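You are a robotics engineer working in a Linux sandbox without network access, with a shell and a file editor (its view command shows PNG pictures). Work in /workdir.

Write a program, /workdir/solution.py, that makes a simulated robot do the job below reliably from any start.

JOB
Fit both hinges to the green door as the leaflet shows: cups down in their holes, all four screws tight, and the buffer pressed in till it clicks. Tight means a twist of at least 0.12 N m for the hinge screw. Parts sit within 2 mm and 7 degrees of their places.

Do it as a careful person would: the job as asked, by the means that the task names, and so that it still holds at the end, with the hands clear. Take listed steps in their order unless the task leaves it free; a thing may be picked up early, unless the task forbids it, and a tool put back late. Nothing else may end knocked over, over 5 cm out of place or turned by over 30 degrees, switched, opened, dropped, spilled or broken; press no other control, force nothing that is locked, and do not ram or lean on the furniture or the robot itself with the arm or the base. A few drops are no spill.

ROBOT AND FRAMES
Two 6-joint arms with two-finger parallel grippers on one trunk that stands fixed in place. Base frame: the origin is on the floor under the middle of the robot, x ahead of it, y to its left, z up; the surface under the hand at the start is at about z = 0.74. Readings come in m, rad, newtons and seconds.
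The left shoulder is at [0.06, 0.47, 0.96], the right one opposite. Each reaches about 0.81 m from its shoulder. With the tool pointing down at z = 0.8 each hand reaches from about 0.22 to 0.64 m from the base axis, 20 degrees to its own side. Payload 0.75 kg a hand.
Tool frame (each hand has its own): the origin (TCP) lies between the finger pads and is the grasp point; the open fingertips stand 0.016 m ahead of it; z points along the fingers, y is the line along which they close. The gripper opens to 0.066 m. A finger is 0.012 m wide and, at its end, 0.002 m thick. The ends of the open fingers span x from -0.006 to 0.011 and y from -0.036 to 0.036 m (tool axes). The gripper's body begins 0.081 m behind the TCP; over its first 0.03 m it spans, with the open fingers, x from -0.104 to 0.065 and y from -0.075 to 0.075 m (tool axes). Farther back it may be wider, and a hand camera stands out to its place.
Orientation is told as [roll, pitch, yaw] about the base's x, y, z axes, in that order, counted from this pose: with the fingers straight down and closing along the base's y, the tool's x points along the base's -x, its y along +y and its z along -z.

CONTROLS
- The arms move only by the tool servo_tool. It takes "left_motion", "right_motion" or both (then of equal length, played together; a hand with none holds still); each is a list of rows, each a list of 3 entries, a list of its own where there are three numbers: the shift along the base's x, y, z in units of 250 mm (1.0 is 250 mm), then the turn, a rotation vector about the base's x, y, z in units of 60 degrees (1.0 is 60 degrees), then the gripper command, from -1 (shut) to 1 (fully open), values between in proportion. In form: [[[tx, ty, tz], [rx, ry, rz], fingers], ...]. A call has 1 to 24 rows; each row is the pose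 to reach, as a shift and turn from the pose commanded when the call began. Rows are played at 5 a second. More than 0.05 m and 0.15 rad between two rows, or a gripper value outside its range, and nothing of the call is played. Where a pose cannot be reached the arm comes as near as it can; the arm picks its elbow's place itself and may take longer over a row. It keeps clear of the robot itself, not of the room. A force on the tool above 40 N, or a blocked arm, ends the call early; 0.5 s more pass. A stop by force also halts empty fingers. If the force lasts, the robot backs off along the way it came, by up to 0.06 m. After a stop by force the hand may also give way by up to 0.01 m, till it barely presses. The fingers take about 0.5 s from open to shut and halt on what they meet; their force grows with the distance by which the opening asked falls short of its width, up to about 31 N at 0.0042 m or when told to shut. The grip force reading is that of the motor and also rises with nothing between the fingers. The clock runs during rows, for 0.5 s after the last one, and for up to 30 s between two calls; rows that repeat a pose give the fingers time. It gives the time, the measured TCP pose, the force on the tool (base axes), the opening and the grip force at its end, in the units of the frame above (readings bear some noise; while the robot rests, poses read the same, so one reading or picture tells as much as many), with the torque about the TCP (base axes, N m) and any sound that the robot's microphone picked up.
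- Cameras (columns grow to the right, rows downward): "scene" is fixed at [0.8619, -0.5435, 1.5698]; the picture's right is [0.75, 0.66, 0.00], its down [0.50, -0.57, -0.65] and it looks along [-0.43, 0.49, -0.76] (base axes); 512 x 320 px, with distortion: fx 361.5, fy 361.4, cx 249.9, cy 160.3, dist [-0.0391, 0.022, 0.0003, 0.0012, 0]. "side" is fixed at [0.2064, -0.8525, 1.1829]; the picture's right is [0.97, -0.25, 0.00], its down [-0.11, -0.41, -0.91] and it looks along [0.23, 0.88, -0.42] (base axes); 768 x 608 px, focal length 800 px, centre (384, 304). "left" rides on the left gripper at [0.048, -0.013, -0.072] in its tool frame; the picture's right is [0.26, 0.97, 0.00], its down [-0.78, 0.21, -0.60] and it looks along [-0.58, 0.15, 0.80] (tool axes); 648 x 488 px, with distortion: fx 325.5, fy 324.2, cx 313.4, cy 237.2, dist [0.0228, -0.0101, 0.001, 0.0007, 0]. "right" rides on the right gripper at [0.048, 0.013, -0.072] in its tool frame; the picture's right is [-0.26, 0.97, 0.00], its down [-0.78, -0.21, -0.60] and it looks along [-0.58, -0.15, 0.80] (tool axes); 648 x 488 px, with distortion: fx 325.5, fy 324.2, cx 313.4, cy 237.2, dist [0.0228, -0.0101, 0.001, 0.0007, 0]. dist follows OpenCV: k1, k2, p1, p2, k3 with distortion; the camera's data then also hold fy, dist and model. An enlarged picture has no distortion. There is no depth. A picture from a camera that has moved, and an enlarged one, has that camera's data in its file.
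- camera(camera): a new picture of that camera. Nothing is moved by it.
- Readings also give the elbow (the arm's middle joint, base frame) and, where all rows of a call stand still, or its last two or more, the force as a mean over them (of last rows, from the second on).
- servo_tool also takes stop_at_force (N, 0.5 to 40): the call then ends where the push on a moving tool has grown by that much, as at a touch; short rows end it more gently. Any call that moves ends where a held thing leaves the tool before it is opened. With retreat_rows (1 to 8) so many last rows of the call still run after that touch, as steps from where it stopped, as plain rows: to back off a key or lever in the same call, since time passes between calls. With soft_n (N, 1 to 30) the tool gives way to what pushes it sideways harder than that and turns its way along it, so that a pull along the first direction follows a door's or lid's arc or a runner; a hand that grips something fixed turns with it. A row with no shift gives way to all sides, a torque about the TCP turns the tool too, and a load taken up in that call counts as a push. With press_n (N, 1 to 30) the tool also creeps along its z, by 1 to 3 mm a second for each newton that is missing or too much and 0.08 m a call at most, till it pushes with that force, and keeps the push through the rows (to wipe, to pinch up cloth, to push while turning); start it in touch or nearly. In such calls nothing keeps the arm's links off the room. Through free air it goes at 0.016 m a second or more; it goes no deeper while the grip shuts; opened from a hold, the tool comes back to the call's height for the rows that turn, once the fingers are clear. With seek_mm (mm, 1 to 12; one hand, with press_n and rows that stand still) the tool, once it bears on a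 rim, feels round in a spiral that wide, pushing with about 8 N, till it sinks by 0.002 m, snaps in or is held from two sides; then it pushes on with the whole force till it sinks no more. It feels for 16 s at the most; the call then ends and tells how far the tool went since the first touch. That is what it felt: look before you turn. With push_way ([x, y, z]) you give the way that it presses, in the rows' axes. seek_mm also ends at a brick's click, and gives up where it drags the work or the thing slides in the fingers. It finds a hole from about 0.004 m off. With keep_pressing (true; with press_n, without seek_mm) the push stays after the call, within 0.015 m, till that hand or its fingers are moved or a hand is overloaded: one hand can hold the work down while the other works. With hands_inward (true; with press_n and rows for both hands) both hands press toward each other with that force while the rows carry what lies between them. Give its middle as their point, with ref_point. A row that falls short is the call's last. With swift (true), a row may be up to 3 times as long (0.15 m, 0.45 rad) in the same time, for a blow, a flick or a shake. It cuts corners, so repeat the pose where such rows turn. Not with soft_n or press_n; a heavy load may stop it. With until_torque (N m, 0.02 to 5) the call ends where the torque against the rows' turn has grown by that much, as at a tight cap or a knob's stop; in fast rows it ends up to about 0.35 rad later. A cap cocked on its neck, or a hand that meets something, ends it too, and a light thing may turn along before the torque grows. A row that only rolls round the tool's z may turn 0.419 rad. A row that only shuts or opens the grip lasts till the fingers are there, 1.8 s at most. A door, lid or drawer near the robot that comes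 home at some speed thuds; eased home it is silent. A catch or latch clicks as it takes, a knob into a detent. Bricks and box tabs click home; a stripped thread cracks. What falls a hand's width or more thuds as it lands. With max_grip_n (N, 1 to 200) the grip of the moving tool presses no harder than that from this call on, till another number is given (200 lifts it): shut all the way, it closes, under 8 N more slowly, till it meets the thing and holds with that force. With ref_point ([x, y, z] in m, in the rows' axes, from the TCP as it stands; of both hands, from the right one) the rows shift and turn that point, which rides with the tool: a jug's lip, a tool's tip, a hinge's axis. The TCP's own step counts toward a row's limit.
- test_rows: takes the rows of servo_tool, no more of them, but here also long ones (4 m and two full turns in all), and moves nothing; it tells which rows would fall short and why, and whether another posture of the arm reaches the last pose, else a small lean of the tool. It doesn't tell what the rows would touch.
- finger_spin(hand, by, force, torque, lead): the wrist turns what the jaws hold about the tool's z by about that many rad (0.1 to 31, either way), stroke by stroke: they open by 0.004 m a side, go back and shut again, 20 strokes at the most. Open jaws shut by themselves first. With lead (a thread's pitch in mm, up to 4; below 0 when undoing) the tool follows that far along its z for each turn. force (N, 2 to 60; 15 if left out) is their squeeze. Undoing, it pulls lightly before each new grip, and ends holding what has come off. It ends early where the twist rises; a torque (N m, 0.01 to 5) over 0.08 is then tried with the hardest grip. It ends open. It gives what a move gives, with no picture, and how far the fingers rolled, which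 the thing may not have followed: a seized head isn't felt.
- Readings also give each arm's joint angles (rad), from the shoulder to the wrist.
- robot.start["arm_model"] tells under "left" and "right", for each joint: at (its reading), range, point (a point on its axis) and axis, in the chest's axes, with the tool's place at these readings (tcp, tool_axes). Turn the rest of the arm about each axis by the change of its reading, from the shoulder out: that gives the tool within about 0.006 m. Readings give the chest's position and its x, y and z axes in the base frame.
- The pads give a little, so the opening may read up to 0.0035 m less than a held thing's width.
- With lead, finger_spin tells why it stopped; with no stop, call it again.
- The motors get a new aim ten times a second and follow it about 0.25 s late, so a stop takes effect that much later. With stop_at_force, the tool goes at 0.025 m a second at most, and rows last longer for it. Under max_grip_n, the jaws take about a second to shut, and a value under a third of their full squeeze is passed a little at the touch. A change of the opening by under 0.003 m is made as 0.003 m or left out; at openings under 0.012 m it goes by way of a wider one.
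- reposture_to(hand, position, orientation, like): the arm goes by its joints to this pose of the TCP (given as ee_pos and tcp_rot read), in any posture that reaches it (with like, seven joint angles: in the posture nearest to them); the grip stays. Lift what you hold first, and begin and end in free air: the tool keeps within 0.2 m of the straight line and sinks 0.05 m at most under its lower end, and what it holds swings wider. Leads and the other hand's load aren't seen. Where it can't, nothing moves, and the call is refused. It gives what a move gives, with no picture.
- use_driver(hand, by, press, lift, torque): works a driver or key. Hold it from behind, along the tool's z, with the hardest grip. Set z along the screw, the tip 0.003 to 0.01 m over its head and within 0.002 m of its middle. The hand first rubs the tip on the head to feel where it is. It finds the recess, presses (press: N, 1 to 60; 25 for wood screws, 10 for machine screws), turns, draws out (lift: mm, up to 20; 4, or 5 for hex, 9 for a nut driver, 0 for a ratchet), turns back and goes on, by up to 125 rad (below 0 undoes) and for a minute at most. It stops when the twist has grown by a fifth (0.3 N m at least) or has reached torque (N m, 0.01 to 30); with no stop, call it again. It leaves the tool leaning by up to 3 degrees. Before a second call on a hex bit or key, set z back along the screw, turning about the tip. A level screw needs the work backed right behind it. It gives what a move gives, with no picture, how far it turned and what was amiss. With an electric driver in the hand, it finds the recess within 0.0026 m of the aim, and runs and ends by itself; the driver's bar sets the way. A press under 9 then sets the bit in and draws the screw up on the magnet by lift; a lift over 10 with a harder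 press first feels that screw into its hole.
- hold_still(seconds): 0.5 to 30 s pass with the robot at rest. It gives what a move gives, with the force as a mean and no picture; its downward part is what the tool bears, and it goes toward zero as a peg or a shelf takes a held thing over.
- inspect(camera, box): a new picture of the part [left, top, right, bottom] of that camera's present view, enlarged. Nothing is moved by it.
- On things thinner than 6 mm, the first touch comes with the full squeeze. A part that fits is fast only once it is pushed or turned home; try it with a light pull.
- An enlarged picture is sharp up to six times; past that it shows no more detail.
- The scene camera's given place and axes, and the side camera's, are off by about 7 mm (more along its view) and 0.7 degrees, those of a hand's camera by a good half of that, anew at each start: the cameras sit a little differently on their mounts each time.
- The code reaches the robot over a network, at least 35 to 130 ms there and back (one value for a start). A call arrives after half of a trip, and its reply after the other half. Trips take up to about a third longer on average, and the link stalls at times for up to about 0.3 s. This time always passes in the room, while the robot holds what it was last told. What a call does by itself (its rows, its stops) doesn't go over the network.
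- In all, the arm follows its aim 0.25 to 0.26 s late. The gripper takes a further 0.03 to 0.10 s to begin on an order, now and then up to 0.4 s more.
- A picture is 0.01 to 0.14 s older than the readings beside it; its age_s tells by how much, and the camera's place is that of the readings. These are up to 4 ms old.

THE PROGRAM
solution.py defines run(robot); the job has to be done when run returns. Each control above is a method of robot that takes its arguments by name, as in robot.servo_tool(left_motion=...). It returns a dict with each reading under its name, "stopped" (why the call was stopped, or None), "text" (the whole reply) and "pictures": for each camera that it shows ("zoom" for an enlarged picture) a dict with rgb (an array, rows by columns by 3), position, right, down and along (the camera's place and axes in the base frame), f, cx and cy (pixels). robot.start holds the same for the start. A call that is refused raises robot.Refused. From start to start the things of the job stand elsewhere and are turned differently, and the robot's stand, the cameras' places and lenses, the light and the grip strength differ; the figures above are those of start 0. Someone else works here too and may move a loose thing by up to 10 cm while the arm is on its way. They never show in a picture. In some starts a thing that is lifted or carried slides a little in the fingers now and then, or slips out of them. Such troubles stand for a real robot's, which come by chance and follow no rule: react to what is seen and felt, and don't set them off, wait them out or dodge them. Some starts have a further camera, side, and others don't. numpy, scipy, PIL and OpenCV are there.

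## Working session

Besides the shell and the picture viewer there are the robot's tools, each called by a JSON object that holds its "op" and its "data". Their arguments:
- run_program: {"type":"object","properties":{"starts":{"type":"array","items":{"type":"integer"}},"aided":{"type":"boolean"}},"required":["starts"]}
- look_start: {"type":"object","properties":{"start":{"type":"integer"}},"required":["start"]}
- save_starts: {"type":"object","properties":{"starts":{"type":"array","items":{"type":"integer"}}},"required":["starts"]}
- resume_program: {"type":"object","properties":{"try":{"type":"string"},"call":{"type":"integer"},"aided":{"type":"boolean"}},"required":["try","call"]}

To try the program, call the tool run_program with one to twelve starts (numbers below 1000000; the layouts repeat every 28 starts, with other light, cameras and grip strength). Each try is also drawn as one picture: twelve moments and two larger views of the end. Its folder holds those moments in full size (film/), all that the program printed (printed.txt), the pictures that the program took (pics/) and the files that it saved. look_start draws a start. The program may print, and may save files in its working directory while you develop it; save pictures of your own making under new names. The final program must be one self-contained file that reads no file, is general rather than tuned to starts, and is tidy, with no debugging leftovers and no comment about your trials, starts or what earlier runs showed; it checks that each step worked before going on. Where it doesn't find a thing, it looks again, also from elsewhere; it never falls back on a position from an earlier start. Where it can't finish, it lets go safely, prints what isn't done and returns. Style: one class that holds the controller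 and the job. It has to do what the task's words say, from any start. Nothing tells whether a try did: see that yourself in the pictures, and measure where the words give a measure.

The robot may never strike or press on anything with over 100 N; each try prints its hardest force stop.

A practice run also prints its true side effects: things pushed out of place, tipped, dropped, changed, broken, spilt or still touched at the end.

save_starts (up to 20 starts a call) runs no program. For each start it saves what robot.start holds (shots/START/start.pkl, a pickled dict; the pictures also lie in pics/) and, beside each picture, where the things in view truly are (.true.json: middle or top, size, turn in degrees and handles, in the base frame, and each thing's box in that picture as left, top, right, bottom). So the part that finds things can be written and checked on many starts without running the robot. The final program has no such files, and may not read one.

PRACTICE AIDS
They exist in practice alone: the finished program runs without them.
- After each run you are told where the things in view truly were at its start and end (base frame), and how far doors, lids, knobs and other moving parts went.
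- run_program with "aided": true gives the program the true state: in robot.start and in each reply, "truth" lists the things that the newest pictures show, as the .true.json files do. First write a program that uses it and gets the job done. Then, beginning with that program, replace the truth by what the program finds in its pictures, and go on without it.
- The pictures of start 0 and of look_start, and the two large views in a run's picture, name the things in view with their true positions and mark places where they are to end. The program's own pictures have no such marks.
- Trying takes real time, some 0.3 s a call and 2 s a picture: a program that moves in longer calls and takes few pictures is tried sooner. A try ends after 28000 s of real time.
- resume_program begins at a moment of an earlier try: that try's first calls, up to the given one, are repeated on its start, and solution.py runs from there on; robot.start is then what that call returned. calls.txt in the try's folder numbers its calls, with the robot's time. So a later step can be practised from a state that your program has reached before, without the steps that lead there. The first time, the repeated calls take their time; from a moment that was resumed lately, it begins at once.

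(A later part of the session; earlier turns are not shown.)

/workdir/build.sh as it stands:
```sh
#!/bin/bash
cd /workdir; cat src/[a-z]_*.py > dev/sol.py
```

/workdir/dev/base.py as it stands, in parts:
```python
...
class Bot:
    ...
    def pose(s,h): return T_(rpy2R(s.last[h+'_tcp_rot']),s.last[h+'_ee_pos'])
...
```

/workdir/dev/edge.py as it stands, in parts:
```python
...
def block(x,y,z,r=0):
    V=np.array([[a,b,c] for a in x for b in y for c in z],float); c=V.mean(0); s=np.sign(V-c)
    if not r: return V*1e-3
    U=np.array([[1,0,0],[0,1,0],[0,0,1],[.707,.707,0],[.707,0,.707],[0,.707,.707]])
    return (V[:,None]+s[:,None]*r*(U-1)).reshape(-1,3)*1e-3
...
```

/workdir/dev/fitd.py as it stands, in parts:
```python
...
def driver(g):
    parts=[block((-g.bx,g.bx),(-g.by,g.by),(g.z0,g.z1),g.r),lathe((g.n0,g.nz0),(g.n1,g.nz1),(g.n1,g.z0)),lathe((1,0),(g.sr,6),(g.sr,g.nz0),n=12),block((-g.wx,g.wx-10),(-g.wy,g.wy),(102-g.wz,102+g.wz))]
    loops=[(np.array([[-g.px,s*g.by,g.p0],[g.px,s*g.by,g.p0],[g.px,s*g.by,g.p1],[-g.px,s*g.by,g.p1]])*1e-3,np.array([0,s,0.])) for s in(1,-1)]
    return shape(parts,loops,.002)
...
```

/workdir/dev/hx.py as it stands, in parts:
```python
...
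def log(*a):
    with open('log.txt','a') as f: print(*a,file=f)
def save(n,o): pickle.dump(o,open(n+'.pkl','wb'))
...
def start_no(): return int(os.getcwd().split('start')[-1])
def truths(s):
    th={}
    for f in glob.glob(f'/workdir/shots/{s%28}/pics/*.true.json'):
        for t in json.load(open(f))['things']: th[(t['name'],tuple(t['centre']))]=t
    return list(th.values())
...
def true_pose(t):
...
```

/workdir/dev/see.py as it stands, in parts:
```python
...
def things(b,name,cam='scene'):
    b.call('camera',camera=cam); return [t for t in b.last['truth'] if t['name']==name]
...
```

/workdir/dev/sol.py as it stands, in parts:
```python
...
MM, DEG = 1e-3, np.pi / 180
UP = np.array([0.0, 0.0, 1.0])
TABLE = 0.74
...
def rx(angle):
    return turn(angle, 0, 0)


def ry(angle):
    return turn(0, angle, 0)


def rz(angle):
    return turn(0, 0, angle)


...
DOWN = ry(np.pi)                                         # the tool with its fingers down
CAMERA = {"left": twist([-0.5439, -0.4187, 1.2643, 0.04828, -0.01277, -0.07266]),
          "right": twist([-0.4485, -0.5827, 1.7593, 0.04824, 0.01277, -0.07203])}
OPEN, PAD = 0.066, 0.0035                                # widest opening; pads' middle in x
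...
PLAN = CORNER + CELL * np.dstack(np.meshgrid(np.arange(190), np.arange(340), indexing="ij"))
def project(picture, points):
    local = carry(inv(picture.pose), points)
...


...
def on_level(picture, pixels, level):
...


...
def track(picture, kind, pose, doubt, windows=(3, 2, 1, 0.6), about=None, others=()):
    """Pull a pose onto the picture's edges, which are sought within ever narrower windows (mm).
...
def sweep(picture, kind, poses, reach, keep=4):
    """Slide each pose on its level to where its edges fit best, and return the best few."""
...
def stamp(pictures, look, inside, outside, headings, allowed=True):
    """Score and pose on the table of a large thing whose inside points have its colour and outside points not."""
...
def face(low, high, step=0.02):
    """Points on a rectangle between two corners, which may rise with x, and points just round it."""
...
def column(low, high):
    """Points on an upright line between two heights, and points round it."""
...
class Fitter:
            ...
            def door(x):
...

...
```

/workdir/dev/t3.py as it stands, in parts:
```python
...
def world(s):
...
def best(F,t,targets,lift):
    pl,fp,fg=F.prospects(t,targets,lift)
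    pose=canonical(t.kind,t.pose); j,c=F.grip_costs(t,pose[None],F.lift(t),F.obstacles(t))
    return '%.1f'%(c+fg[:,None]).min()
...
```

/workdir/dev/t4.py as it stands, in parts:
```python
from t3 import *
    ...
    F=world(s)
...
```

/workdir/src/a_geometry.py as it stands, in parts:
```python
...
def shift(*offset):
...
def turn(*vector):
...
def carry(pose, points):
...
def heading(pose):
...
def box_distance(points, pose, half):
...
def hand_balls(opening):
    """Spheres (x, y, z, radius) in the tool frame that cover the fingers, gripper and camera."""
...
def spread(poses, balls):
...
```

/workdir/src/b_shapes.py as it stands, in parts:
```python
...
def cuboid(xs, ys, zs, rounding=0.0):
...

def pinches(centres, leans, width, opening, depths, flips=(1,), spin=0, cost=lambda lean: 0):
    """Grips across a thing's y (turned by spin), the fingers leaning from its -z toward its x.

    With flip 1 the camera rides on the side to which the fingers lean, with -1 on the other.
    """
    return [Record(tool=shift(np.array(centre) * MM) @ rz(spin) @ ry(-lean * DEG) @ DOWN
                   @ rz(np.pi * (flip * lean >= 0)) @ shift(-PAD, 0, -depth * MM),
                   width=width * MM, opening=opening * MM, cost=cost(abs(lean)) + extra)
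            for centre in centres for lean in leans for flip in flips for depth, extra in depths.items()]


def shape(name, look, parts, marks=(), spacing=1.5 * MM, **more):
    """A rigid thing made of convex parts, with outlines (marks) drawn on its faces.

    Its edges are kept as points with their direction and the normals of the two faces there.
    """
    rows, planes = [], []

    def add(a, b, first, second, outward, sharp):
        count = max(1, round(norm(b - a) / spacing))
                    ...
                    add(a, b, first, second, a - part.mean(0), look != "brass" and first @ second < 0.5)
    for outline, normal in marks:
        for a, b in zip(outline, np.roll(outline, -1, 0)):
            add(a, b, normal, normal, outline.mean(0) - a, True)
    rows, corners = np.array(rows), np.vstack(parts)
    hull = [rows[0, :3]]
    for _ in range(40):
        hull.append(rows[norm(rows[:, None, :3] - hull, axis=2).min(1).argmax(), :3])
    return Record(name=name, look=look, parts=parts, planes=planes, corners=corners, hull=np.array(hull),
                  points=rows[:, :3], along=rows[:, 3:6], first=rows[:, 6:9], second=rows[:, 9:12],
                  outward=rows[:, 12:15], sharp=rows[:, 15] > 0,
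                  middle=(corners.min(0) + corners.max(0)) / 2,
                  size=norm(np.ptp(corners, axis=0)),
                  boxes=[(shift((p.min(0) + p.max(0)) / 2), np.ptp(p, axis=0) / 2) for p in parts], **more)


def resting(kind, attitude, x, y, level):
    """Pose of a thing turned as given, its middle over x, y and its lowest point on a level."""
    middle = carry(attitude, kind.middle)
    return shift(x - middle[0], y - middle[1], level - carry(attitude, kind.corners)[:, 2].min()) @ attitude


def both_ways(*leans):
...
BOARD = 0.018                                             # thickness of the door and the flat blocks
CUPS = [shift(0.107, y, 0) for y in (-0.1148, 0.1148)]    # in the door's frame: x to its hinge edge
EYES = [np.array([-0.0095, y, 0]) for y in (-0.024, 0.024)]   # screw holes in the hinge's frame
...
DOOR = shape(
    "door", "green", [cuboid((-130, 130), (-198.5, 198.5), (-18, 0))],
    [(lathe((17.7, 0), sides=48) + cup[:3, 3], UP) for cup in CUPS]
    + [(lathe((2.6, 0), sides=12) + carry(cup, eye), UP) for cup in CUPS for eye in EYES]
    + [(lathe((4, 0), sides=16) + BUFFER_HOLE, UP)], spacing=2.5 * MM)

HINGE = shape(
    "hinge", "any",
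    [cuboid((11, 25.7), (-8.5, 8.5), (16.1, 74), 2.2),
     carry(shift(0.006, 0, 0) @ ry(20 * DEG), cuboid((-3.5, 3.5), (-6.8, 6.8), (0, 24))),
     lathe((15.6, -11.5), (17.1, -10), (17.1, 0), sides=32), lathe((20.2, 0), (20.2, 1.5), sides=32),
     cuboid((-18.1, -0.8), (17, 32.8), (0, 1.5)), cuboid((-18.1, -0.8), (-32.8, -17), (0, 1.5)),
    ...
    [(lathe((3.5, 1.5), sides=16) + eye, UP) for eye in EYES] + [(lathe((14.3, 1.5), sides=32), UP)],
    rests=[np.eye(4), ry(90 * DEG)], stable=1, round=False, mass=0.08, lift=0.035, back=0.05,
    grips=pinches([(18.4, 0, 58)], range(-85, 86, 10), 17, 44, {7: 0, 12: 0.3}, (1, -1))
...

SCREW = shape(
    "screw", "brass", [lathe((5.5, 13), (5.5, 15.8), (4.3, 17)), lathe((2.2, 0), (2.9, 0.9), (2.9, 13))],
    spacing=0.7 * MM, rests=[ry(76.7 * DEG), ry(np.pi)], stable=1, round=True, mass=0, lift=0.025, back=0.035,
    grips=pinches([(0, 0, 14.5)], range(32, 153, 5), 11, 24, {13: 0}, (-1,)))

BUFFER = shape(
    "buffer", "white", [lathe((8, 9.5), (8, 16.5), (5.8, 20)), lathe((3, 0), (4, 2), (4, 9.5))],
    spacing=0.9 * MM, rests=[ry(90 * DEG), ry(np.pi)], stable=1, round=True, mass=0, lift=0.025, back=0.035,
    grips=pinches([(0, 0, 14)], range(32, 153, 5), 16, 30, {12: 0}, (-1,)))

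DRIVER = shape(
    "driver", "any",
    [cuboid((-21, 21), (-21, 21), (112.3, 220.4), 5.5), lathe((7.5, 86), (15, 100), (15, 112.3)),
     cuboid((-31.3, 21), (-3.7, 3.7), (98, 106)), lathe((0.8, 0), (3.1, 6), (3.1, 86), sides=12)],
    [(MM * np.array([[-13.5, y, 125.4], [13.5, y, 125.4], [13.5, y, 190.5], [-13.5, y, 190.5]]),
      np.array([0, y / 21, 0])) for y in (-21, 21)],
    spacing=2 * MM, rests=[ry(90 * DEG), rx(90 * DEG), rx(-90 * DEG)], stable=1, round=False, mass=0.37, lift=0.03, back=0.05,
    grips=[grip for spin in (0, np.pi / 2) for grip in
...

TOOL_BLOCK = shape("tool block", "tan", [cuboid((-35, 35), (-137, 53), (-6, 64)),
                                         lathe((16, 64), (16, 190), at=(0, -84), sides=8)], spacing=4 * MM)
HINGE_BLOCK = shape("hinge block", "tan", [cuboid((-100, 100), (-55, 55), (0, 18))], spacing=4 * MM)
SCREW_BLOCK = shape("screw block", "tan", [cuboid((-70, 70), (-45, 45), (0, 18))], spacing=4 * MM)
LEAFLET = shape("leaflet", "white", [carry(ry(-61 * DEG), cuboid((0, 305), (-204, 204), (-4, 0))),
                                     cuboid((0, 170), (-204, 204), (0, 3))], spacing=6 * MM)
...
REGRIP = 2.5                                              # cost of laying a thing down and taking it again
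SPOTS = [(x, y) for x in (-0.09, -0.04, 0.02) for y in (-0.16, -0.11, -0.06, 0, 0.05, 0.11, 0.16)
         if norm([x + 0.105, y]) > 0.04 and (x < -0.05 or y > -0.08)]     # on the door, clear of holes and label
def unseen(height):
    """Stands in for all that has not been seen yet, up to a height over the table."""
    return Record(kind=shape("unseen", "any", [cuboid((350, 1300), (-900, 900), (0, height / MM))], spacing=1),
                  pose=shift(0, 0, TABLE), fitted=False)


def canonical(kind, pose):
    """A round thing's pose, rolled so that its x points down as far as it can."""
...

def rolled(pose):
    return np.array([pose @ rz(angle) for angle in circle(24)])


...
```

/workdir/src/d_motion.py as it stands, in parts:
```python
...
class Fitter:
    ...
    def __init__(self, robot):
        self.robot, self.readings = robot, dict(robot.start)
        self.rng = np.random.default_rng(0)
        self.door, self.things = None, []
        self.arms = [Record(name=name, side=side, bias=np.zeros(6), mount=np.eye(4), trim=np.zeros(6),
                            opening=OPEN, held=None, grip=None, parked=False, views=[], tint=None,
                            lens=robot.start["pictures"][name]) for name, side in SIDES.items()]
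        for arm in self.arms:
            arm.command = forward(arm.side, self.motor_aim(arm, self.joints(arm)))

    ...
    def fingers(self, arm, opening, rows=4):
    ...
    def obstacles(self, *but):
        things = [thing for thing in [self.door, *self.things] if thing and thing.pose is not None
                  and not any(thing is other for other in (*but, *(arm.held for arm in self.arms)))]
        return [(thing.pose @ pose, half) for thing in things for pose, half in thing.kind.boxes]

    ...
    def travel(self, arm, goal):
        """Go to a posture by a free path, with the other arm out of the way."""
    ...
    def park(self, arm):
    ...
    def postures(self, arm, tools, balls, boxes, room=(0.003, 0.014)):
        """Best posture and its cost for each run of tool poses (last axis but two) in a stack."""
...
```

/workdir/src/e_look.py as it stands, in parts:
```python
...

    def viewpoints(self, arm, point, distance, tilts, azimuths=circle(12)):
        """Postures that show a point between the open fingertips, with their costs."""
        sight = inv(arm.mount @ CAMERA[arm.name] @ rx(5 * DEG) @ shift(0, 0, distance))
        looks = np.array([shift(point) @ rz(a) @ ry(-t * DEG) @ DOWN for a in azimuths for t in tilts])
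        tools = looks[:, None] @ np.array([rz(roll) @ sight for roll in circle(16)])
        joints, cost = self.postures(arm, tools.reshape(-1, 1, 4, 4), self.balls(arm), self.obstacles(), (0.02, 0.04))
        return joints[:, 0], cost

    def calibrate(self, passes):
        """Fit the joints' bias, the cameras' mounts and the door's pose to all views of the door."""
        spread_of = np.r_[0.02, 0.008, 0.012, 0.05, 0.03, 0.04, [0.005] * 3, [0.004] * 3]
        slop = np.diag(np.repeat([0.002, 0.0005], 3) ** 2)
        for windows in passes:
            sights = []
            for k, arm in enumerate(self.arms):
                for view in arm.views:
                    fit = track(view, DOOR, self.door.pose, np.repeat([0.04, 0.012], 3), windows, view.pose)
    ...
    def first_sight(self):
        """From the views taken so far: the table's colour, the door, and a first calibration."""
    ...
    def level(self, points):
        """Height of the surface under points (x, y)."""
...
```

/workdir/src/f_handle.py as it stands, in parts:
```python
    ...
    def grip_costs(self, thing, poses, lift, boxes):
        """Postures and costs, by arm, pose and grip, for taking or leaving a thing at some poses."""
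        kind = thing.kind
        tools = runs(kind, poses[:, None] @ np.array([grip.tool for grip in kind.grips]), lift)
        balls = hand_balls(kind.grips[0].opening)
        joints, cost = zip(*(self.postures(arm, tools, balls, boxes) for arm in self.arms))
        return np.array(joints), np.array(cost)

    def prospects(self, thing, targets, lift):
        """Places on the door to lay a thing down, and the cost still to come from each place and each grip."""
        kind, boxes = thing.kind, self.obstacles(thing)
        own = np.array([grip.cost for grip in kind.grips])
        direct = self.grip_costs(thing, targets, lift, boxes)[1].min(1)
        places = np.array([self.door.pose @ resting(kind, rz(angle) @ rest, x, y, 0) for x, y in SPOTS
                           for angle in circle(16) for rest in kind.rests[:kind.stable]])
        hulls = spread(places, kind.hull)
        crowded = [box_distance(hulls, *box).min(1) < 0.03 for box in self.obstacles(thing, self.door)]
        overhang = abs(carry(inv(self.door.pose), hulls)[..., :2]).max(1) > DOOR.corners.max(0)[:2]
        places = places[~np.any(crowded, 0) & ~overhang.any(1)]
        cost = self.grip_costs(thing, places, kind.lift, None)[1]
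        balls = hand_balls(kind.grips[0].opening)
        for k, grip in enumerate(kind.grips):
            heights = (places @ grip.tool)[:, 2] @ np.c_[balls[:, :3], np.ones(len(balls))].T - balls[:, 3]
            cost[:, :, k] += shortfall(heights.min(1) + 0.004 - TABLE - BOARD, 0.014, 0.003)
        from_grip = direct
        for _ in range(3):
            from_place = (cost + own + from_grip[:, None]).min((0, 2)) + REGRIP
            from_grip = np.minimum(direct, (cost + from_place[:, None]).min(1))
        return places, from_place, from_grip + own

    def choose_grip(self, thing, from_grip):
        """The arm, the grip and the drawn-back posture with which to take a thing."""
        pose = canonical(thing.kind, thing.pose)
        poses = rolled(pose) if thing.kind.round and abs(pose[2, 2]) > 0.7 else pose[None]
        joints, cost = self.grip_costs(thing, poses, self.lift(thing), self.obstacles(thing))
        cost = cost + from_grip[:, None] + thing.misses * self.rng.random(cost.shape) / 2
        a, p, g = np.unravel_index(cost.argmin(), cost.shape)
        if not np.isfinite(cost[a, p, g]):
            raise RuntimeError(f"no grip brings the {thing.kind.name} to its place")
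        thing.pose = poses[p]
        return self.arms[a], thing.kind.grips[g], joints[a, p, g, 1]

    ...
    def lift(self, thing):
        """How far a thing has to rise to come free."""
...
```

```bash
cd /workdir; python3 - <<'E'
p='/workdir/src/b_shapes.py'; s=open(p).read()
i=s.index('def pinches'); j=s.index('def shape(')
s=s[:i]+'''def pinches(frames, leans, opening, depth, flips=(1, -1), cost=0.0, fine=True):
    """Grips across each frame's y, the fingers leaning from its -z toward its x.

    With flip 1 the camera rides on the side of the frame's z, with -1 on the other.  Only
    fine grips serve to put a thing in its final place.
    """
    return [Record(tool=frame @ ry(-lean * DEG) @ DOWN @ rz(np.pi * (flip * (lean or 1) > 0)) @ shift(-PAD, 0, -depth * MM),
                   point=np.array([PAD, 0, depth * MM]), opening=opening * MM, cost=cost, fine=fine)
            for frame in frames for lean in leans for flip in flips]


def any_way(middle, rest, opening, depth):
    """Rough grips from all sides on a small thing that lies on its side."""
    return pinches([shift(0, 0, middle * MM) @ inv(rest) @ rz(angle) for angle in circle(16)], (0, 20, 40, 55),
                   opening, depth, cost=1.0, fine=False)


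'''+s[j:]
i=s.index("    rests=[np.eye(4), ry(90"); j=s.index("SCREW = shape")
s=s[:i]+'''    rests=[np.eye(4), ry(90 * DEG)], places={0: 0, 1: 1.5}, spins=both_ways(0, 12), round=False, mass=0.08, lift=0.035, back=0.05,
    grips=pinches([shift(0.0184, 0, 0.058)], range(-85, 86, 10), 44, 7)
    + pinches([shift(0.0184, 0, 0.058)], range(35, 146, 10), 44, 12, cost=0.3)
    + pinches([shift(0.0184, 0, 0.062) @ rz(90 * DEG)], range(-85, 86, 10), 44, 7, cost=0.4))

'''+s[j:]
i=s.index("    spacing=0.7 * MM"); j=s.index("BUFFER = shape")
s=s[:i]+'''    spacing=0.7 * MM, rests=[ry(76.7 * DEG), ry(np.pi)], places={0: 0}, spins=range(0, 360, 15), round=True, mass=0, lift=0.025, back=0.035,
    grips=pinches([shift(0, 0, 0.0145)], range(32, 73, 5), 24, 13, (-1,))
    + pinches([shift(0, 0, 0.0145) @ rx(skew * DEG) for skew in both_ways(14)], range(32, 73, 5), 24, 13, (-1,), 0.8)
    + any_way(9, ry(76.7 * DEG), 27, 13.5) + pinches([shift(0, 0, 0.0135)], (125, 140), 24, 13, fine=False))

'''+s[j:]
i=s.index("    spacing=0.9 * MM"); j=s.index("DRIVER = shape")
s=s[:i]+'''    spacing=0.9 * MM, rests=[ry(90 * DEG), ry(np.pi)], places={0: 0}, spins=range(0, 360, 15), round=True, mass=0, lift=0.025, back=0.035,
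    grips=pinches([shift(0, 0, 0.014)], range(35, 81, 5), 28, 12, (-1,))
    + any_way(11, ry(90 * DEG), 30, 12) + pinches([shift(0, 0, 0.014)], (125, 140), 28, 12, fine=False))

'''+s[j:]
i=s.index("    spacing=2 * MM, rests"); j=s.index("TOOL_BLOCK = shape")
s=s[:i]+'''    spacing=2 * MM, rests=[ry(90 * DEG), rx(90 * DEG), rx(-90 * DEG)], places={0: 0}, spins=both_ways(0, 12, 24), round=False, mass=0.37, lift=0.03, back=0.05,
    grips=[grip for spin, cost in ((0, 0), (90, 0.5)) for flip in (1, -1) for grip in
           pinches([shift(0, 0, 0.15) @ rz(spin * DEG)], both_ways(55, 65, 75, 85, 95, 110, 125), 66, 6, (flip,), cost, flip == 1)])

'''+s[j:]
s=s.replace('''def rolled(pose):
    return np.array([pose @ rz(angle) for angle in circle(24)])''','''def rolled(pose, degrees=range(0, 360, 15)):
    return np.array([pose @ rz(angle * DEG) for angle in degrees])''')
s=s.replace('''    return shift(x - middle[0], y - middle[1], level - carry(attitude, kind.corners)[:, 2].min()) @ attitude''','''    return shift(x - middle[0], y - middle[1], level - carry(attitude, kind.corners)[:, 2].min()) @ attitude''')
s=s.replace('''                  middle=(corners.min(0) + corners.max(0)) / 2,
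                  size=norm(np.ptp(corners, axis=0)),
''','''                  middle=np.array(middle) * MM if middle else (corners.min(0) + corners.max(0)) / 2,
                  size=norm(np.ptp(corners, axis=0)),
''').replace("spacing=1.5 * MM, **more","spacing=1.5 * MM, middle=None, **more").replace("spacing=2 * MM, rests","spacing=2 * MM, middle=(0, 0, 150), rests")
open(p,'w').write(s)
p='/workdir/src/f_handle.py'; s=open(p).read()
s=s.replace('''        balls = hand_balls(kind.grips[0].opening)
        joints, cost = zip(''','''        balls = hand_balls(kind.grips[-1].opening)
        joints, cost = zip(''')
s=s.replace('''[1].min(1)
        places = np.array([self.door.pose @ resting(kind, rz(angle) @ rest, x, y, 0) for x, y in SPOTS
                           for angle in circle(16) for rest in kind.rests[:kind.stable]])
        hulls = spread(places, kind.hull)
        crowded = [box_distance(hulls, *box).min(1) < 0.03 for box in self.obstacles(thing, self.door)]
        overhang = abs(carry(inv(self.door.pose), hulls)[..., :2]).max(1) > DOOR.corners.max(0)[:2]
        places = places[~np.any(crowded, 0) & ~overhang.any(1)]
''','''[1].min(1)
        direct[:, [not grip.fine for grip in kind.grips]] = np.inf
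        places, risk = map(np.array, zip(*((self.door.pose @ resting(kind, rz(angle) @ kind.rests[k], x, y, 0), risk)
                                           for x, y in SPOTS for angle in circle(16) for k, risk in kind.places.items())))
        hulls = spread(places, kind.hull)
        free = np.all([box_distance(hulls, *box).min(1) > 0.03 for box in self.obstacles(thing, self.door)], 0)
        places, risk = places[free], risk[free]
''').replace(".min((0, 2)) + REGRIP",".min((0, 2)) + risk + REGRIP")
s=s.replace('''        poses = rolled(pose) if thing.kind.round and abs(pose[2, 2]) > 0.7 else pose[None]
''','''        spins = np.array(thing.kind.spins if abs(pose[2, 2]) > 0.9 else [0])
        poses = rolled(pose, spins)
''').replace("        cost = cost + from_grip[:, None] +","        cost = cost + from_grip[:, None] + (not thing.kind.round) * abs(spins)[:, None] / 40 +")
open(p,'w').write(s)
E
./build.sh; cd dev; python3 - <<'E'
s=open('t3.py').read()
s=s.replace("""    pose=canonical(t.kind,t.pose); j,c=F.grip_costs(t,pose[None],F.lift(t),F.obstacles(t))""","""    pose=canonical(t.kind,t.pose); j,c=F.grip_costs(t,rolled(pose,t.kind.spins if abs(pose[2,2])>.9 else [0]),F.lift(t),F.obstacles(t))""")
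open('t3.py','w').write(s)
E
python3 t4.py;  python3 - <<'E'
from t3 import *
F=world(9); F.things=[]
for x in (.415,.455,.48,.505,.53,.555,.58,.605):
    row=[]
    for y in (-.1,-.075,-.05,-.025,0,.05,.1):
        F.door.pose=D=shift(x,y,.758); F.things=[]
        def direct(K,T):
            c=F.grip_costs(Record(kind=K),T,K.lift,F.obstacles())[1]+[g.cost+(0 if g.fine else np.inf) for g in K.grips]; return c.min()
        h=max(direct(HINGE,(D@c)[None]) for c in CUPS)
        F.things=[Record(kind=HINGE,pose=D@c) for c in CUPS]
        eyes=[D@c@shift(e) for c in CUPS for e in EYES]
        row.append('%3.1f %3.1f %3.1f'%(h,max(direct(SCREW,rolled(e)) for e in eyes),max(direct(DRIVER,rolled(shift(0,0,.012)@e)) for e in eyes)))
    print(x,' | '.join(row),flush=True)
E
```

```text
6 screw 0 [ 666. -303.  744.] tip az 118 ik 0.6 table 1.4 54 door
6 screw 1 [ 666. -303.  744.] tip az -62 ik 0.6 table 1.5 54 door
15 hinge 0 [375. 263. 763.] tip az 42 ik 0.3 table 0.6 5 door
16 buffer 0 [ 532. -244.  748.] tip az -61 ik 0.2 table 0.4 -0 screw block
16 buffer 1 [ 532. -244.  748.] tip az 119 ik 0.2 table 0.4 2 screw block
17 hinge 0 [675. 249. 762.] tip az 110 ik inf table inf 20 leaflet
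20 buffer 1 [ 526. -412.  748.] tip az -6 ik 0.2 table 0.4 0 screw block
21 screw 0 [ 549. -234.  744.] tip az -175 ik 0.2 table 0.9 19 tool block
0.415 0.9 0.4 0.5 | 0.6 0.5 0.5 | 0.5 0.8 0.4 | 0.4 0.7 0.4 | 0.3 0.5 0.4 | 0.5 0.8 0.4 | 0.9 0.4 0.5
0.455 2.1 0.6 0.5 | 1.0 1.0 0.5 | 0.7 1.0 0.5 | 0.5 0.9 0.5 | 0.4 0.7 0.5 | 0.7 1.0 0.5 | 2.1 0.6 0.5
0.48 inf 1.0 0.5 | 1.8 1.5 0.5 | 1.0 1.2 0.5 | 0.6 1.0 0.5 | 0.5 0.9 0.5 | 1.0 1.2 0.5 | inf 1.0 0.5
0.505 inf 1.7 0.6 | inf 2.1 0.6 | 1.6 1.5 0.5 | 1.0 1.2 0.5 | 0.7 1.0 0.5 | 1.6 1.5 0.5 | inf 1.7 0.6
0.53 inf inf 0.7 | inf inf 0.7 | inf 2.2 0.6 | 1.6 1.6 0.5 | 1.0 1.3 0.5 | inf 2.2 0.6 | inf inf 0.7
0.555 inf inf 1.0 | inf inf 1.0 | inf inf 0.7 | inf 2.4 0.6 | 1.8 1.8 0.6 | inf inf 0.7 | inf inf 1.0
0.58 inf inf 1.9 | inf inf 1.7 | inf inf 1.0 | inf inf 0.8 | inf inf 0.6 | inf inf 1.0 | inf inf 1.9
0.605 inf inf inf | inf inf inf | inf inf 2.7 | inf inf 1.4 | inf inf 1.0 | inf inf 2.7 | inf inf inf
```

```bash
cd /workdir
cat src/b_shapes.py | sed -n 18,32p; cat src/e_look.py | tail -28; ls runs | tail -2
```

```text
    With flip 1 the camera rides on the side of the frame's z, with -1 on the other.  Only
    fine grips serve to put a thing in its final place.
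    """
    return [Record(tool=frame @ ry(-lean * DEG) @ DOWN @ rz(np.pi * (flip * (lean or 1) > 0)) @ shift(-PAD, 0, -depth * MM),
                   point=np.array([PAD, 0, depth * MM]), opening=opening * MM, cost=cost, fine=fine)
            for frame in frames for lean in leans for flip in flips]


def any_way(middle, rest, opening, depth):
    """Rough grips from all sides on a small thing that lies on its side."""
    return pinches([shift(0, 0, middle * MM) @ inv(rest) @ rz(angle) for angle in circle(16)], (0, 20, 40, 55),
                   opening, depth, cost=1.0, fine=False)


        self.door = Record(kind=DOOR, pose=pose @ shift(0, 0, BOARD))
        self.calibrate([(50, 35, 20, 10, 5, 3), (16, 8, 4, 2), (5, 3, 1.5)])

    def level(self, points):
        """Height of the surface under points (x, y)."""
        height = np.full(np.shape(points)[:-1], TABLE)
        for thing in [self.door, *self.things]:
            if thing.kind in (DOOR, HINGE_BLOCK, SCREW_BLOCK):
                local = (points - thing.pose[:2, 3]) @ thing.pose[:2, :2]
                height[(abs(local) < thing.kind.corners.max(0)[:2]).all(-1)] = TABLE + BOARD
        return height

    def suspects(self, kind, pictures, but=None):
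        """Places that look like a thing of this kind and hold nothing known, with their merits."""
        points = np.dstack([PLAN, self.level(PLAN) + kind.size / 7])
        pixels = [project(picture, points) for picture in pictures]
        seen = [sample(unhindered(picture), at) for picture, at in zip(pictures, pixels)]
        merit = sum(weight * sample(salience(picture, kind.look, kind.size), at)
                    for picture, at, weight in zip(pictures, pixels, seen)) / (sum(seen) + 0.3)
        around = np.ones((int(kind.size / CELL / 3) * 2 + 5,) * 2)
        peaks = (merit > 0.05) & (merit == cv2.dilate(merit, around))
        points, merit = points[peaks], merit[peaks]
        for thing in self.things:
            if thing is not but and thing.pose is not None and thing.kind not in (HINGE_BLOCK, SCREW_BLOCK):
                for pose, half in thing.kind.boxes:
                    merit *= box_distance(points, thing.pose @ pose, half) > 0.008
        return [(merit[i], points[i]) for i in np.argsort(-merit) if merit[i] > 0]

033_start129
033_start137
```

```bash
cd /workdir; python3 - <<'E'
p='/workdir/src/e_look.py'; s=open(p).read()
i=s.index("    def viewpoints("); j=s.index("    def calibrate(")
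s=s[:i]+'''    def viewpoint(self, arm, point, distance, tilts, azimuths=circle(12), roll=None, chance=0.0, but=None):
        """Cost and posture of the best view of a point between the open fingertips; the first tilt is the best."""
        looks = np.array([shift(point) @ rz(a) @ ry(-t * DEG) @ DOWN for a in azimuths for t in tilts])
        extra = np.tile(abs(np.subtract(tilts, tilts[0])) / 30, len(azimuths)) + chance * self.rng.random(len(looks))
        lines = spread(looks, np.outer(np.arange(0.012, distance, 0.012), -UP))
        for box in self.obstacles(but, self.unseen):
            extra += 2 * (box_distance(lines, *box).min(1) < 0.002)
        sight = inv(arm.mount @ CAMERA[arm.name] @ rx(7 * DEG) @ shift(0, 0, distance))
        tools = looks[:, None] @ np.array([rz(angle) @ sight for angle in circle(16)])
        joints, cost = self.postures(arm, tools[:, :, None], hand_balls(OPEN), self.obstacles(), (0.015, 0.04))
        cost += extra[:, None] + (0 if roll is None else 0.5 * abs(joints[:, :, 0, 5] - roll))
        best = np.unravel_index(cost.argmin(), cost.shape)
        return cost[best], joints[best][0]

    def look_from_above(self, point, tilts=(10, 0, 25, 40, 55), **options):
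        """Bring the best placed camera over a point; returns its arm."""
        views = [(*self.viewpoint(arm, point, distance, tilts, **options), arm, extra)
                 for arm in self.arms for distance, extra in ((0.22, 0), (0.3, 0.4), (0.42, 1))]
        cost, joints, arm, _ = min(views, key=lambda view: view[0] + view[3] + 0.5 * view[2].parked)
        if not np.isfinite(cost):
            raise RuntimeError("a place cannot be seen from anywhere")
        self.travel(arm, joints)
        self.fingers(arm, OPEN)
        return arm

    def add_view(self, arm, point, distance, tilts, azimuths, roll):
        cost, joints = self.viewpoint(arm, point, distance, tilts, np.multiply(azimuths, DEG * arm.side), roll)
        if np.isfinite(cost):
            self.travel(arm, joints)
            arm.views.append(self.picture(arm))

'''+s[j:]
s=s.replace('''        self.door = Record(kind=DOOR, pose=pose @ shift(0, 0, BOARD))''','''        self.door = new(DOOR, pose @ shift(0, 0, BOARD))''')
s=s.replace("if thing.kind in (DOOR, HINGE_BLOCK, SCREW_BLOCK):","if thing.kind.flat:").replace("and thing.pose is not None and thing.kind not in (HINGE_BLOCK, SCREW_BLOCK):","and not thing.kind.flat:")
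s=s.replace('''        points, merit = points[peaks], merit[peaks]
''','''        x, y, _ = np.moveaxis(carry(inv(self.door.pose), points), 2, 0)
        peaks &= (x > -0.21) & (x < 0.45) & (abs(y) < 0.59)
        points, merit = points[peaks], merit[peaks]
''')
s+='''    def follow_edges(self, picture, thing, doubt, windows, about=None):
        """Track a thing in a picture, with regard to what may stand before it."""
        others = [(other.kind, other.pose) for other in self.things if other is not thing and other.kind.size > 0.05
                  and norm(other.pose[:2, 3] - thing.pose[:2, 3]) < 0.3]
        return track(picture, thing.kind, thing.pose, doubt, windows, about, others)

    def seat(self, picture, kind, pose):
        """The pose set exactly to the way of resting that it is close to, and whether there is one."""
        pose = canonical(kind, pose)
        middle = carry(pose, kind.middle)
        for rest in kind.rests:
            tilt = np.cross(pose[:3, :3] @ rest[2, :3], UP)
            if norm(tilt) < kind.wobble and pose[2, :3] @ rest[2, :3] > 0:
                pose = shift(middle) @ turn(tilt) @ shift(-middle) @ pose
                gap = carry(pose, kind.corners)[:, 2].min() - self.level(middle[:2])
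                if abs(gap) < 0.005:
                    return shift(on_level(picture, project(picture, middle), middle[2] - gap) - middle) @ pose, True
        return pose, False

    def refine(self, picture, thing, loose=1.0):
        """Correct a thing's pose from a picture; returns whether it is where it was thought to be."""
        kind, before = thing.kind, thing.pose
        doubt = np.r_[0.05, 0.05, 0.15, 0.005, 0.005, 0.003] * loose
        fit = self.follow_edges(picture, thing, doubt, np.array([3, 2, 1.3, 0.8, 0.6]) * kind.reach * loose ** 0.5)
        thing.pose, seated = self.seat(picture, kind, fit.pose)
        if seated:
            fit = self.follow_edges(picture, thing, [0.005, 0.005, 0.1, 0.003, 0.003, 0.001], [kind.reach, 0.6])
        thing.score = fit.score * min(1, fit.count / 40)
        thing.pose = fit.pose if thing.score > kind.least else before
        return thing.score > kind.least

    def identify(self, picture, thing, point, reach, attitudes):
        """Search a picture for a thing that lies within reach of a point in one of some attitudes."""
        kind, trials = thing.kind, []
        poses = [resting(kind, rz(angle) @ attitude, *point[:2], self.level(point[:2]))
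                 for attitude in attitudes for angle in circle(24)]
        for pose in sweep(picture, kind, poses, reach, 8):
            trial, thing.pose = thing.pose, pose
            if self.refine(picture, thing, 2.0):
                trials.append((thing.score, thing.pose))
            thing.pose = trial
        if trials:
            thing.score, thing.pose = max(trials, key=lambda trial: trial[0])
        return bool(trials)

    def examine(self, arm, thing, point):
        """Look closely at a point for a thing, resting in a usual way or leaning on something."""
        kind = thing.kind
        reach = 0.012 + kind.size / 6
        picture = self.picture(arm, point, kind.size + 2 * reach)
        known = [other for other in self.things if other.kind is kind and other is not thing]
        before = thing.pose
        for attitudes in (kind.rests, kind.leanings):
            if attitudes and self.identify(picture, thing, point, reach, attitudes):
                middle = carry(thing.pose, kind.middle)
                if all(norm(carry(other.pose, kind.middle) - middle) > kind.size / 3 for other in known):
                    return True
                thing.pose = before
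        return False

    def find(self, kind, count):
        """Find so many things of a kind, looking closely at the likeliest places in the views so far."""
        refuted = []
        for attempt in range(12 + 2 * count):
            if sum(thing.kind is kind for thing in self.things) == count:
                return
            suspects = [(merit * (0.3 if self.on_door(point) else 1), point) for merit, point in
                        self.suspects(kind, [view for arm in self.arms for view in arm.views])
                        if all(norm(point - other) > 0.02 for other in refuted)]
            if not suspects or attempt > count + 3 and attempt % 2:
                place = carry(self.door.pose, self.rng.uniform([-0.15, -0.5, -BOARD], [0.25, 0.5, -BOARD]))
                arm = self.look_from_above(place, chance=1.0)
                arm.views.append(self.picture(arm))
                continue
            point, thing = max(suspects, key=lambda suspect: suspect[0])[1], new(kind, None)
            if self.examine(self.look_from_above(point), thing, point):
                self.things.append(thing)
            else:
                refuted.append(point)
        raise RuntimeError(f"a {kind.name} is not found")

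    def on_door(self, point):
        return (abs(carry(inv(self.door.pose), point)) < DOOR.corners.max(0) + [0, 0, 1])[:3].all()

    def find_furniture(self):
        """Add the leaflet, the blocks and the driver to the known things."""
        views = [view for arm in self.arms for view in arm.views]
        behind = PLAN[..., 0] > self.door.pose[0, 3] + 0.13
        for kind, points, headings, allowed in (
                (LEAFLET, face((0, -0.204, 0), (0.148, 0.204, 0.267), 0.03), np.arange(-30, 31, 5) * DEG, behind),
                (HINGE_BLOCK, face((-0.1, -0.055, BOARD), (0.1, 0.055, BOARD)), circle(48)[:24], True),
                (SCREW_BLOCK, face((-0.07, -0.045, BOARD), (0.07, 0.045, BOARD)), circle(48)[:24], True)):
            score, pose = stamp(views, kind.look, *points, headings, allowed)
            if score > 0.2:
                self.things.append(new(kind, pose))
        (score, at), (_, beside) = (stamp(views, look, *column(low, low + 0.09), [0])
                                    for look, low in (("orange", 0.13), ("yellow", 0.11)))
        if score < 0.2:
            raise RuntimeError("the electric driver is not in sight")
        dx, dy = at[:2, 3] - beside[:2, 3]
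        pose = at @ shift(0, 0, 0.006) @ rz(np.arctan2(-dx, dy))
        self.block, self.driver = new(TOOL_BLOCK, pose), new(DRIVER, pose)
        self.things += [self.block, self.driver]

    def align_furniture(self):
        """Fit the leaflet and the flat blocks to their edges in all views."""
        for thing in self.things:
            if thing.kind.flat or thing.kind is LEAFLET:
                for window, doubt in ((16, 0.004), (6, 0.0015)):
                    for view in (view for arm in self.arms for view in arm.views):
                        fit = track(view, thing.kind, thing.pose, [1e-5, 1e-5, 4 * doubt, doubt, doubt, 1e-5], [window, window / 2])
                        if fit.count > 25 and fit.score > 0.4:
                            thing.pose = fit.pose

    def find_driver(self):
        """See the driver closely as it stands in its block."""
        for attempt in range(4):
            middle = carry(self.driver.pose, DRIVER.middle)
            arm = self.look_from_above(middle, (45, 55, 35, 25), chance=attempt, but=self.driver)
            picture = self.picture(arm, middle, 0.22 + 0.08 * attempt)
            poses = sweep(picture, DRIVER, rolled(self.driver.pose, range(-40, 41, 8)), 0.045 + 0.03 * attempt)
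            fit = max((track(picture, DRIVER, pose, [0.02, 0.02, 0.15, 0.01, 0.01, 0.002], (5, 3, 2, 1),
                             others=[(TOOL_BLOCK, pose)]) for pose in poses), key=lambda fit: fit.score)
            self.driver.score = fit.score
            if fit.score > DRIVER.least:
                self.driver.pose = fit.pose
                self.block.pose = shift(fit.pose[:2, 3], TABLE + 0.006) @ rz(heading(fit.pose))
                return
        raise RuntimeError("the electric driver is not seen well enough")

    def survey(self):
        """Look the table over, calibrate both arms on the door, and find all the parts."""
        self.unseen = unseen(0.26)
        for arm in self.arms:
            self.park(arm)
        for arm in self.arms:
            for x, y, azimuth, tilt, roll in SURVEY:
                self.add_view(arm, [x, y * arm.side, TABLE], 0.42, [tilt], [azimuth], roll)
        self.first_sight()
        self.find_furniture()
        self.unseen = unseen(0.09)
        for arm in self.arms[::-1]:
            for x, y, tilt, roll in CLOSER:
                self.add_view(arm, carry(self.door.pose, [x, y * arm.side, 0]), 0.3, [tilt, tilt - 10, tilt + 10], range(-90, 1, 15), roll)
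        self.calibrate([(16, 8, 4, 2), (5, 3, 1.5)])
        self.align_furniture()
        self.find(HINGE, 2)
        self.unseen = None
        self.find_driver()
        self.find(SCREW, 4)
        self.find(BUFFER, 1)

'''
open(p,'w').write(s)
p='/workdir/src/b_shapes.py'; s=open(p).read()
s=s.replace('''    return Record(kind=shape("unseen", "any", [cuboid((350, 1300), (-900, 900), (0, height / MM))], spacing=1),
                  pose=shift(0, 0, TABLE), fitted=False)
''','''    return new(shape("unseen", "any", [cuboid((350, 1300), (-900, 900), (0, height / MM))], spacing=1), shift(0, 0, TABLE))


def new(kind, pose):
    """A thing; seat is its place in the door's frame once it is fitted."""
    return Record(kind=kind, pose=pose, seat=None, misses=0, score=0)
''')
s=s.replace("middle=None, **more","middle=None, flat=False, **more").replace("return Record(name=name, look=look,","return Record(name=name, look=look, flat=flat,")
s=s.replace("spacing=2.5 * MM)","spacing=2.5 * MM, flat=True)").replace("(0, 18))], spacing=4 * MM)","(0, 18))], spacing=4 * MM, flat=True)")
s=s.replace("round=False, mass=0.08,","round=False, mass=0.08,\n    leanings=[ry(a * DEG) @ rz(b * DEG) for a in (25, 60) for b in (0, 90, 180, 270)] + [ry(90 * DEG) @ rz(b * DEG) for b in (50, -50, 180)],\n    wobble=0.09, reach=1.3, least=0.3,")
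s=s.replace("round=True, mass=0,","round=True, mass=0,\n    leanings=[np.eye(4)], wobble=0.2, reach=0.6, least=0.4,")
s=s.replace("round=False, mass=0.37,","round=False, mass=0.37,\n    leanings=[], wobble=0.09, reach=2, least=0.3,")
s=s.replace("SPOTS = [","""SURVEY = ((0.5, 0.0, -45, 15, 0), (0.62, 0.15, -30, 20, 1.5), (0.68, 0.38, -10, 20, -1.5), (0.45, 0.5, 20, 5, 0),
          (0.42, 0.22, -45, 5, 2.3))                      # for the left arm: x, y, azimuth, tilt, wrist roll
CLOSER = ((0.08, 0.1, 50, 0), (0.05, 0, 45, 2.4), (-0.06, 0.08, 30, -2.4))     # on the door: x, y, tilt, wrist roll
SPOTS = [""")
open(p,'w').write(s)
p='/workdir/src/d_motion.py'; s=open(p).read()
s=s.replace("self.door, self.things = None, []","self.door = self.driver = self.block = self.unseen = None\n        self.things = []")
s=s.replace("[self.door, *self.things] if thing and thing.pose is not None\n","[self.door, self.unseen, *self.things] if thing\n")
open(p,'w').write(s)
E
./build.sh; cd dev; cat >> hx.py <<'E'
class Dev(Fitter):
    """harness: remembers truths and pictures"""
    def __init__(s,robot):
        s.th={}; s.pics=[]; s.n=0; super().__init__(robot); s.t0=time.time()
    def call(s,c,**a):
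        r=super().call(c,**a); s.n+=1
        if c=='inspect' and 'truth' in r: s.now=r['truth']
        return r
    def picture(s,arm,point=None,size=None):
        p=super().picture(arm,point,size); s.pics.append(p); p.truth=getattr(s,'now',[]); p.point=point; p.arm=arm.name; p.n=s.n; return p
    def err(s,thing,truth=None):
        c=[(norm(carry(T,K.middle)-carry(thing.pose,K.middle)),T,t) for t in (truth or s.pics[-1].truth) for K,T in [true_pose(t)] if K is thing.kind]
        if not c: return 'no truth'
        d,T,t=min(c,key=lambda c:c[0]); K=thing.kind
        ang=np.arccos(np.clip(T[:3,2]@thing.pose[:3,2],-1,1))/DEG
        return '%s d=%s axis %.1f yaw %.1f (tilt %s)'%(K.name,((carry(thing.pose,K.middle)-carry(T,K.middle))*1e3).round(1),ang,((heading(thing.pose)-heading(T))/DEG+180)%360-180,t['tilt'])
    def dump(s,name='state'):
        for p in s.pics: p.cache={}
        save(name,Record(arms=s.arms,things=s.things,door=s.door,pics=s.pics,driver=s.driver,block=s.block,n=s.n))
def relink(S):
    K={k.name:k for k in (DOOR,HINGE,SCREW,BUFFER,DRIVER,TOOL_BLOCK,HINGE_BLOCK,SCREW_BLOCK,LEAFLET)}
    for t in S.things+[S.door]: t.kind=K[t.kind.name]
    return S
E
cat > exp.py <<'E'
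from hx import *
class X(Dev):
    def examine(s,arm,thing,point):
        t=time.time(); ok=super().examine(arm,thing,point); s.pics[-1].kind=thing.kind.name; s.pics[-1].found=thing.pose
        log(' ex',thing.kind.name,(point*1e3).round(),ok,'%.2f'%thing.score,s.err(thing) if ok else '','%.0fs'%(time.time()-t)); return ok
    def find_driver(s):
        super().find_driver(); log(' drv %.2f'%s.driver.score,s.err(s.driver))
    def calibrate(s,p):
        super().calibrate(p); log(' cal',[len(a.views) for a in s.arms],s.err(s.door,truths(start_no())))
def run(robot):
    F=X(robot)
    try: F.survey()
    except Exception: log(traceback.format_exc()[-600:])
    for t in F.things:
        if t.kind.flat: log(' ',F.err(t,truths(start_no())+[t for p in F.pics for t in p.truth]))
    log(F.n,'calls',time.time()-F.t0,F.readings['t']); F.dump()
E
python3 -c "import exp"
```

```text
(no output)
```

{"op": "run_program", "data": {"starts": [113,118,129], "aided": true}}

```text
start 113: the program ran to its end; ended at 177 s after 68 calls; force stops 0; side effects: none; picture: runs/034_start113/film.png
truly, at the start (base frame, m): concealed hinge middle [0.563, 0.311, 0.783], turned 157.0 degrees; concealed hinge middle [0.339, 0.119, 0.772], turned 163.0 degrees; hinge screw middle [0.417, -0.512, 0.744], turned 36.0 degrees; hinge screw middle [0.303, -0.323, 0.744], turned 103.0 degrees; hinge screw middle [0.607, -0.325, 0.744], turned 101.0 degrees; hinge screw middle [0.299, -0.231, 0.744], turned 104.0 degrees; door buffer middle [0.277, -0.397, 0.748], turned -145.0 degrees; wall unit door middle [0.455, -0.1, 0.749], turned -90.0 degrees; screw block middle [0.395, -0.4, 0.749], turned -90.0 degrees; electric cross screwdriver middle [0.609, -0.416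, 0.899], turned -105.0 degrees; way bar (green end pushed in: it drives in; red: o middle [0.605, -0.415, 0.848], slid to 0.005 (shut -0.005, open 0.005); cross screwdriver middle [0.589, -0.497, 0.841], turned -105.0 degrees; hinge block middle [0.465, 0.21, 0.749], turned -90.0 degrees; electric cross screwdriver shaft middle [0.61, -0.416, 0.795], turned to -0.0 degrees (shut 0.0, open 360.0); tool block middle [0.599, -0.457, 0.775], turned -105.0 degrees
truly, at the end (base frame, m): concealed hinge middle [0.563, 0.311, 0.783], turned 157.0 degrees; concealed hinge middle [0.339, 0.119, 0.772], turned 163.0 degrees; hinge screw middle [0.417, -0.512, 0.744], turned 36.0 degrees; hinge screw middle [0.303, -0.323, 0.744], turned 103.0 degrees; hinge screw middle [0.607, -0.325, 0.744], turned 101.0 degrees; hinge screw middle [0.299, -0.231, 0.744], turned 104.0 degrees; door buffer middle [0.277, -0.397, 0.748], turned -145.0 degrees; screw block middle [0.395, -0.4, 0.749], turned -90.0 degrees; cross screwdriver middle [0.589, -0.497, 0.841], turned -105.0 degrees; way bar (green end pushed in: it drives in; red: o middle [0.605, -0.415, 0.848], slid to 0.005 (shut -0.005, open 0.005); electric cross screwdriver middle [0.609, -0.416, 0.899], turned -105.0 degrees; tool block middle [0.599, -0.457, 0.775], turned -105.0 degrees; electric cross screwdriver shaft middle [0.61, -0.416, 0.795], turned to -0.0 degrees (shut 0.0, open 360.0); wall unit door middle [0.455, -0.1, 0.749], turned -90.0 degrees
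truly, parts that move: way bar (green end pushed in: it drives in; red: o slides from -5 (shut) to 5 (open) mm: 5 at the start, 5 to 5 on the way, 5 at the end; electric cross screwdriver shaft turns from 0 (shut) to 360 (open) degrees: -0 at the start, -0 to -0 on the way, -0 at the end

start 118: the program ran to its end; ended at 175 s after 66 calls; force stops 0; side effects: none; picture: runs/034_start118/film.png
truly, at the start (base frame, m): concealed hinge middle [0.468, 0.26, 0.786], turned -94.0 degrees; concealed hinge middle [0.624, 0.382, 0.763], turned -35.0 degrees; hinge screw middle [0.337, -0.116, 0.744], turned -61.0 degrees; hinge screw middle [0.346, -0.353, 0.744], turned 119.0 degrees; hinge screw middle [0.666, -0.303, 0.744], turned -62.0 degrees; hinge screw middle [0.414, -0.284, 0.744], turned -88.0 degrees; door buffer middle [0.34, -0.427, 0.748], turned -60.0 degrees; electric cross screwdriver middle [0.571, -0.39, 0.899], turned -82.0 degrees; way bar (green end pushed in: it drives in; red: o middle [0.566, -0.39, 0.848], slid to 0.005 (shut -0.005, open 0.005); cross screwdriver middle [0.583, -0.473, 0.841], turned -82.0 degrees; electric cross screwdriver shaft middle [0.572, -0.39, 0.795], turned to -0.0 degrees (shut 0.0, open 360.0); screw block middle [0.445, -0.35, 0.749], turned -90.0 degrees; wall unit door middle [0.505, -0.05, 0.749], turned -90.0 degrees; tool block middle [0.578, -0.432, 0.775], turned -82.0 degrees; hinge block middle [0.591, 0.248, 0.749], turned -86.0 degrees
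truly, at the end (base frame, m): concealed hinge middle [0.468, 0.26, 0.786], turned -94.0 degrees; concealed hinge middle [0.624, 0.382, 0.763], turned -35.0 degrees; hinge screw middle [0.337, -0.116, 0.744], turned -61.0 degrees; hinge screw middle [0.346, -0.353, 0.744], turned 119.0 degrees; hinge screw middle [0.666, -0.303, 0.744], turned -62.0 degrees; hinge screw middle [0.414, -0.284, 0.744], turned -88.0 degrees; door buffer middle [0.34, -0.427, 0.748], turned -60.0 degrees; screw block middle [0.445, -0.35, 0.749], turned -90.0 degrees; way bar (green end pushed in: it drives in; red: o middle [0.566, -0.39, 0.848], slid to 0.005 (shut -0.005, open 0.005); electric cross screwdriver middle [0.571, -0.39, 0.899], turned -82.0 degrees; electric cross screwdriver shaft middle [0.572, -0.39, 0.795], turned to -0.0 degrees (shut 0.0, open 360.0); cross screwdriver middle [0.583, -0.473, 0.841], turned -82.0 degrees; tool block middle [0.578, -0.432, 0.775], turned -82.0 degrees; wall unit door middle [0.505, -0.05, 0.749], turned -90.0 degrees
truly, parts that move: way bar (green end pushed in: it drives in; red: o slides from -5 (shut) to 5 (open) mm: 5 at the start, 5 to 5 on the way, 5 at the end; electric cross screwdriver shaft turns from 0 (shut) to 360 (open) degrees: -0 at the start, -0 to -0 on the way, -0 at the end

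start 129: the program ran to its end; ended at 182 s after 66 calls; force stops 0; side effects: none; picture: runs/034_start129/film.png
truly, at the start (base frame, m): concealed hinge middle [0.656, 0.429, 0.783], turned -154.0 degrees; concealed hinge middle [0.675, 0.249, 0.762], turned -160.0 degrees; hinge screw middle [0.337, -0.243, 0.744], turned -153.0 degrees; hinge screw middle [0.47, -0.327, 0.744], turned -88.0 degrees; hinge screw middle [0.342, -0.051, 0.744], turned 88.0 degrees; hinge screw middle [0.402, -0.339, 0.744], turned 179.0 degrees; door buffer middle [0.335, -0.126, 0.748], turned -18.0 degrees; electric cross screwdriver middle [0.596, -0.243, 0.899], turned -54.0 degrees; screw block middle [0.445, -0.25, 0.749], turned -90.0 degrees; way bar (green end pushed in: it drives in; red: o middle [0.592, -0.246, 0.848], slid to 0.005 (shut -0.005, open 0.005); electric cross screwdriver shaft middle [0.596, -0.243, 0.795], turned to -0.0 degrees (shut 0.0, open 360.0); wall unit door middle [0.505, 0.05, 0.749], turned -90.0 degrees; cross screwdriver middle [0.646, -0.31, 0.841], turned -54.0 degrees; tool block middle [0.621, -0.277, 0.775], turned -54.0 degrees
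truly, at the end (base frame, m): concealed hinge middle [0.656, 0.429, 0.783], turned -154.0 degrees; concealed hinge middle [0.675, 0.249, 0.762], turned -160.0 degrees; hinge screw middle [0.337, -0.243, 0.744], turned -153.0 degrees; hinge screw middle [0.47, -0.327, 0.744], turned -88.0 degrees; hinge screw middle [0.342, -0.051, 0.744], turned 88.0 degrees; hinge screw middle [0.402, -0.339, 0.744], turned 179.0 degrees; door buffer middle [0.335, -0.126, 0.748], turned -18.0 degrees; screw block middle [0.445, -0.25, 0.749], turned -90.0 degrees; wall unit door middle [0.505, 0.05, 0.749], turned -90.0 degrees; way bar (green end pushed in: it drives in; red: o middle [0.592, -0.246, 0.848], slid to 0.005 (shut -0.005, open 0.005); electric cross screwdriver middle [0.596, -0.243, 0.899], turned -54.0 degrees; electric cross screwdriver shaft middle [0.596, -0.243, 0.795], turned to -0.0 degrees (shut 0.0, open 360.0); tool block middle [0.621, -0.277, 0.775], turned -54.0 degrees; cross screwdriver middle [0.646, -0.31, 0.841], turned -54.0 degrees; hinge block middle [0.515, 0.36, 0.749], turned -90.0 degrees
truly, parts that move: way bar (green end pushed in: it drives in; red: o slides from -5 (shut) to 5 (open) mm: 5 at the start, 5 to 5 on the way, 5 at the end; electric cross screwdriver shaft turns from 0 (shut) to 360 (open) degrees: -0 at the start, -0 to -0 on the way, -0 at the end
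```

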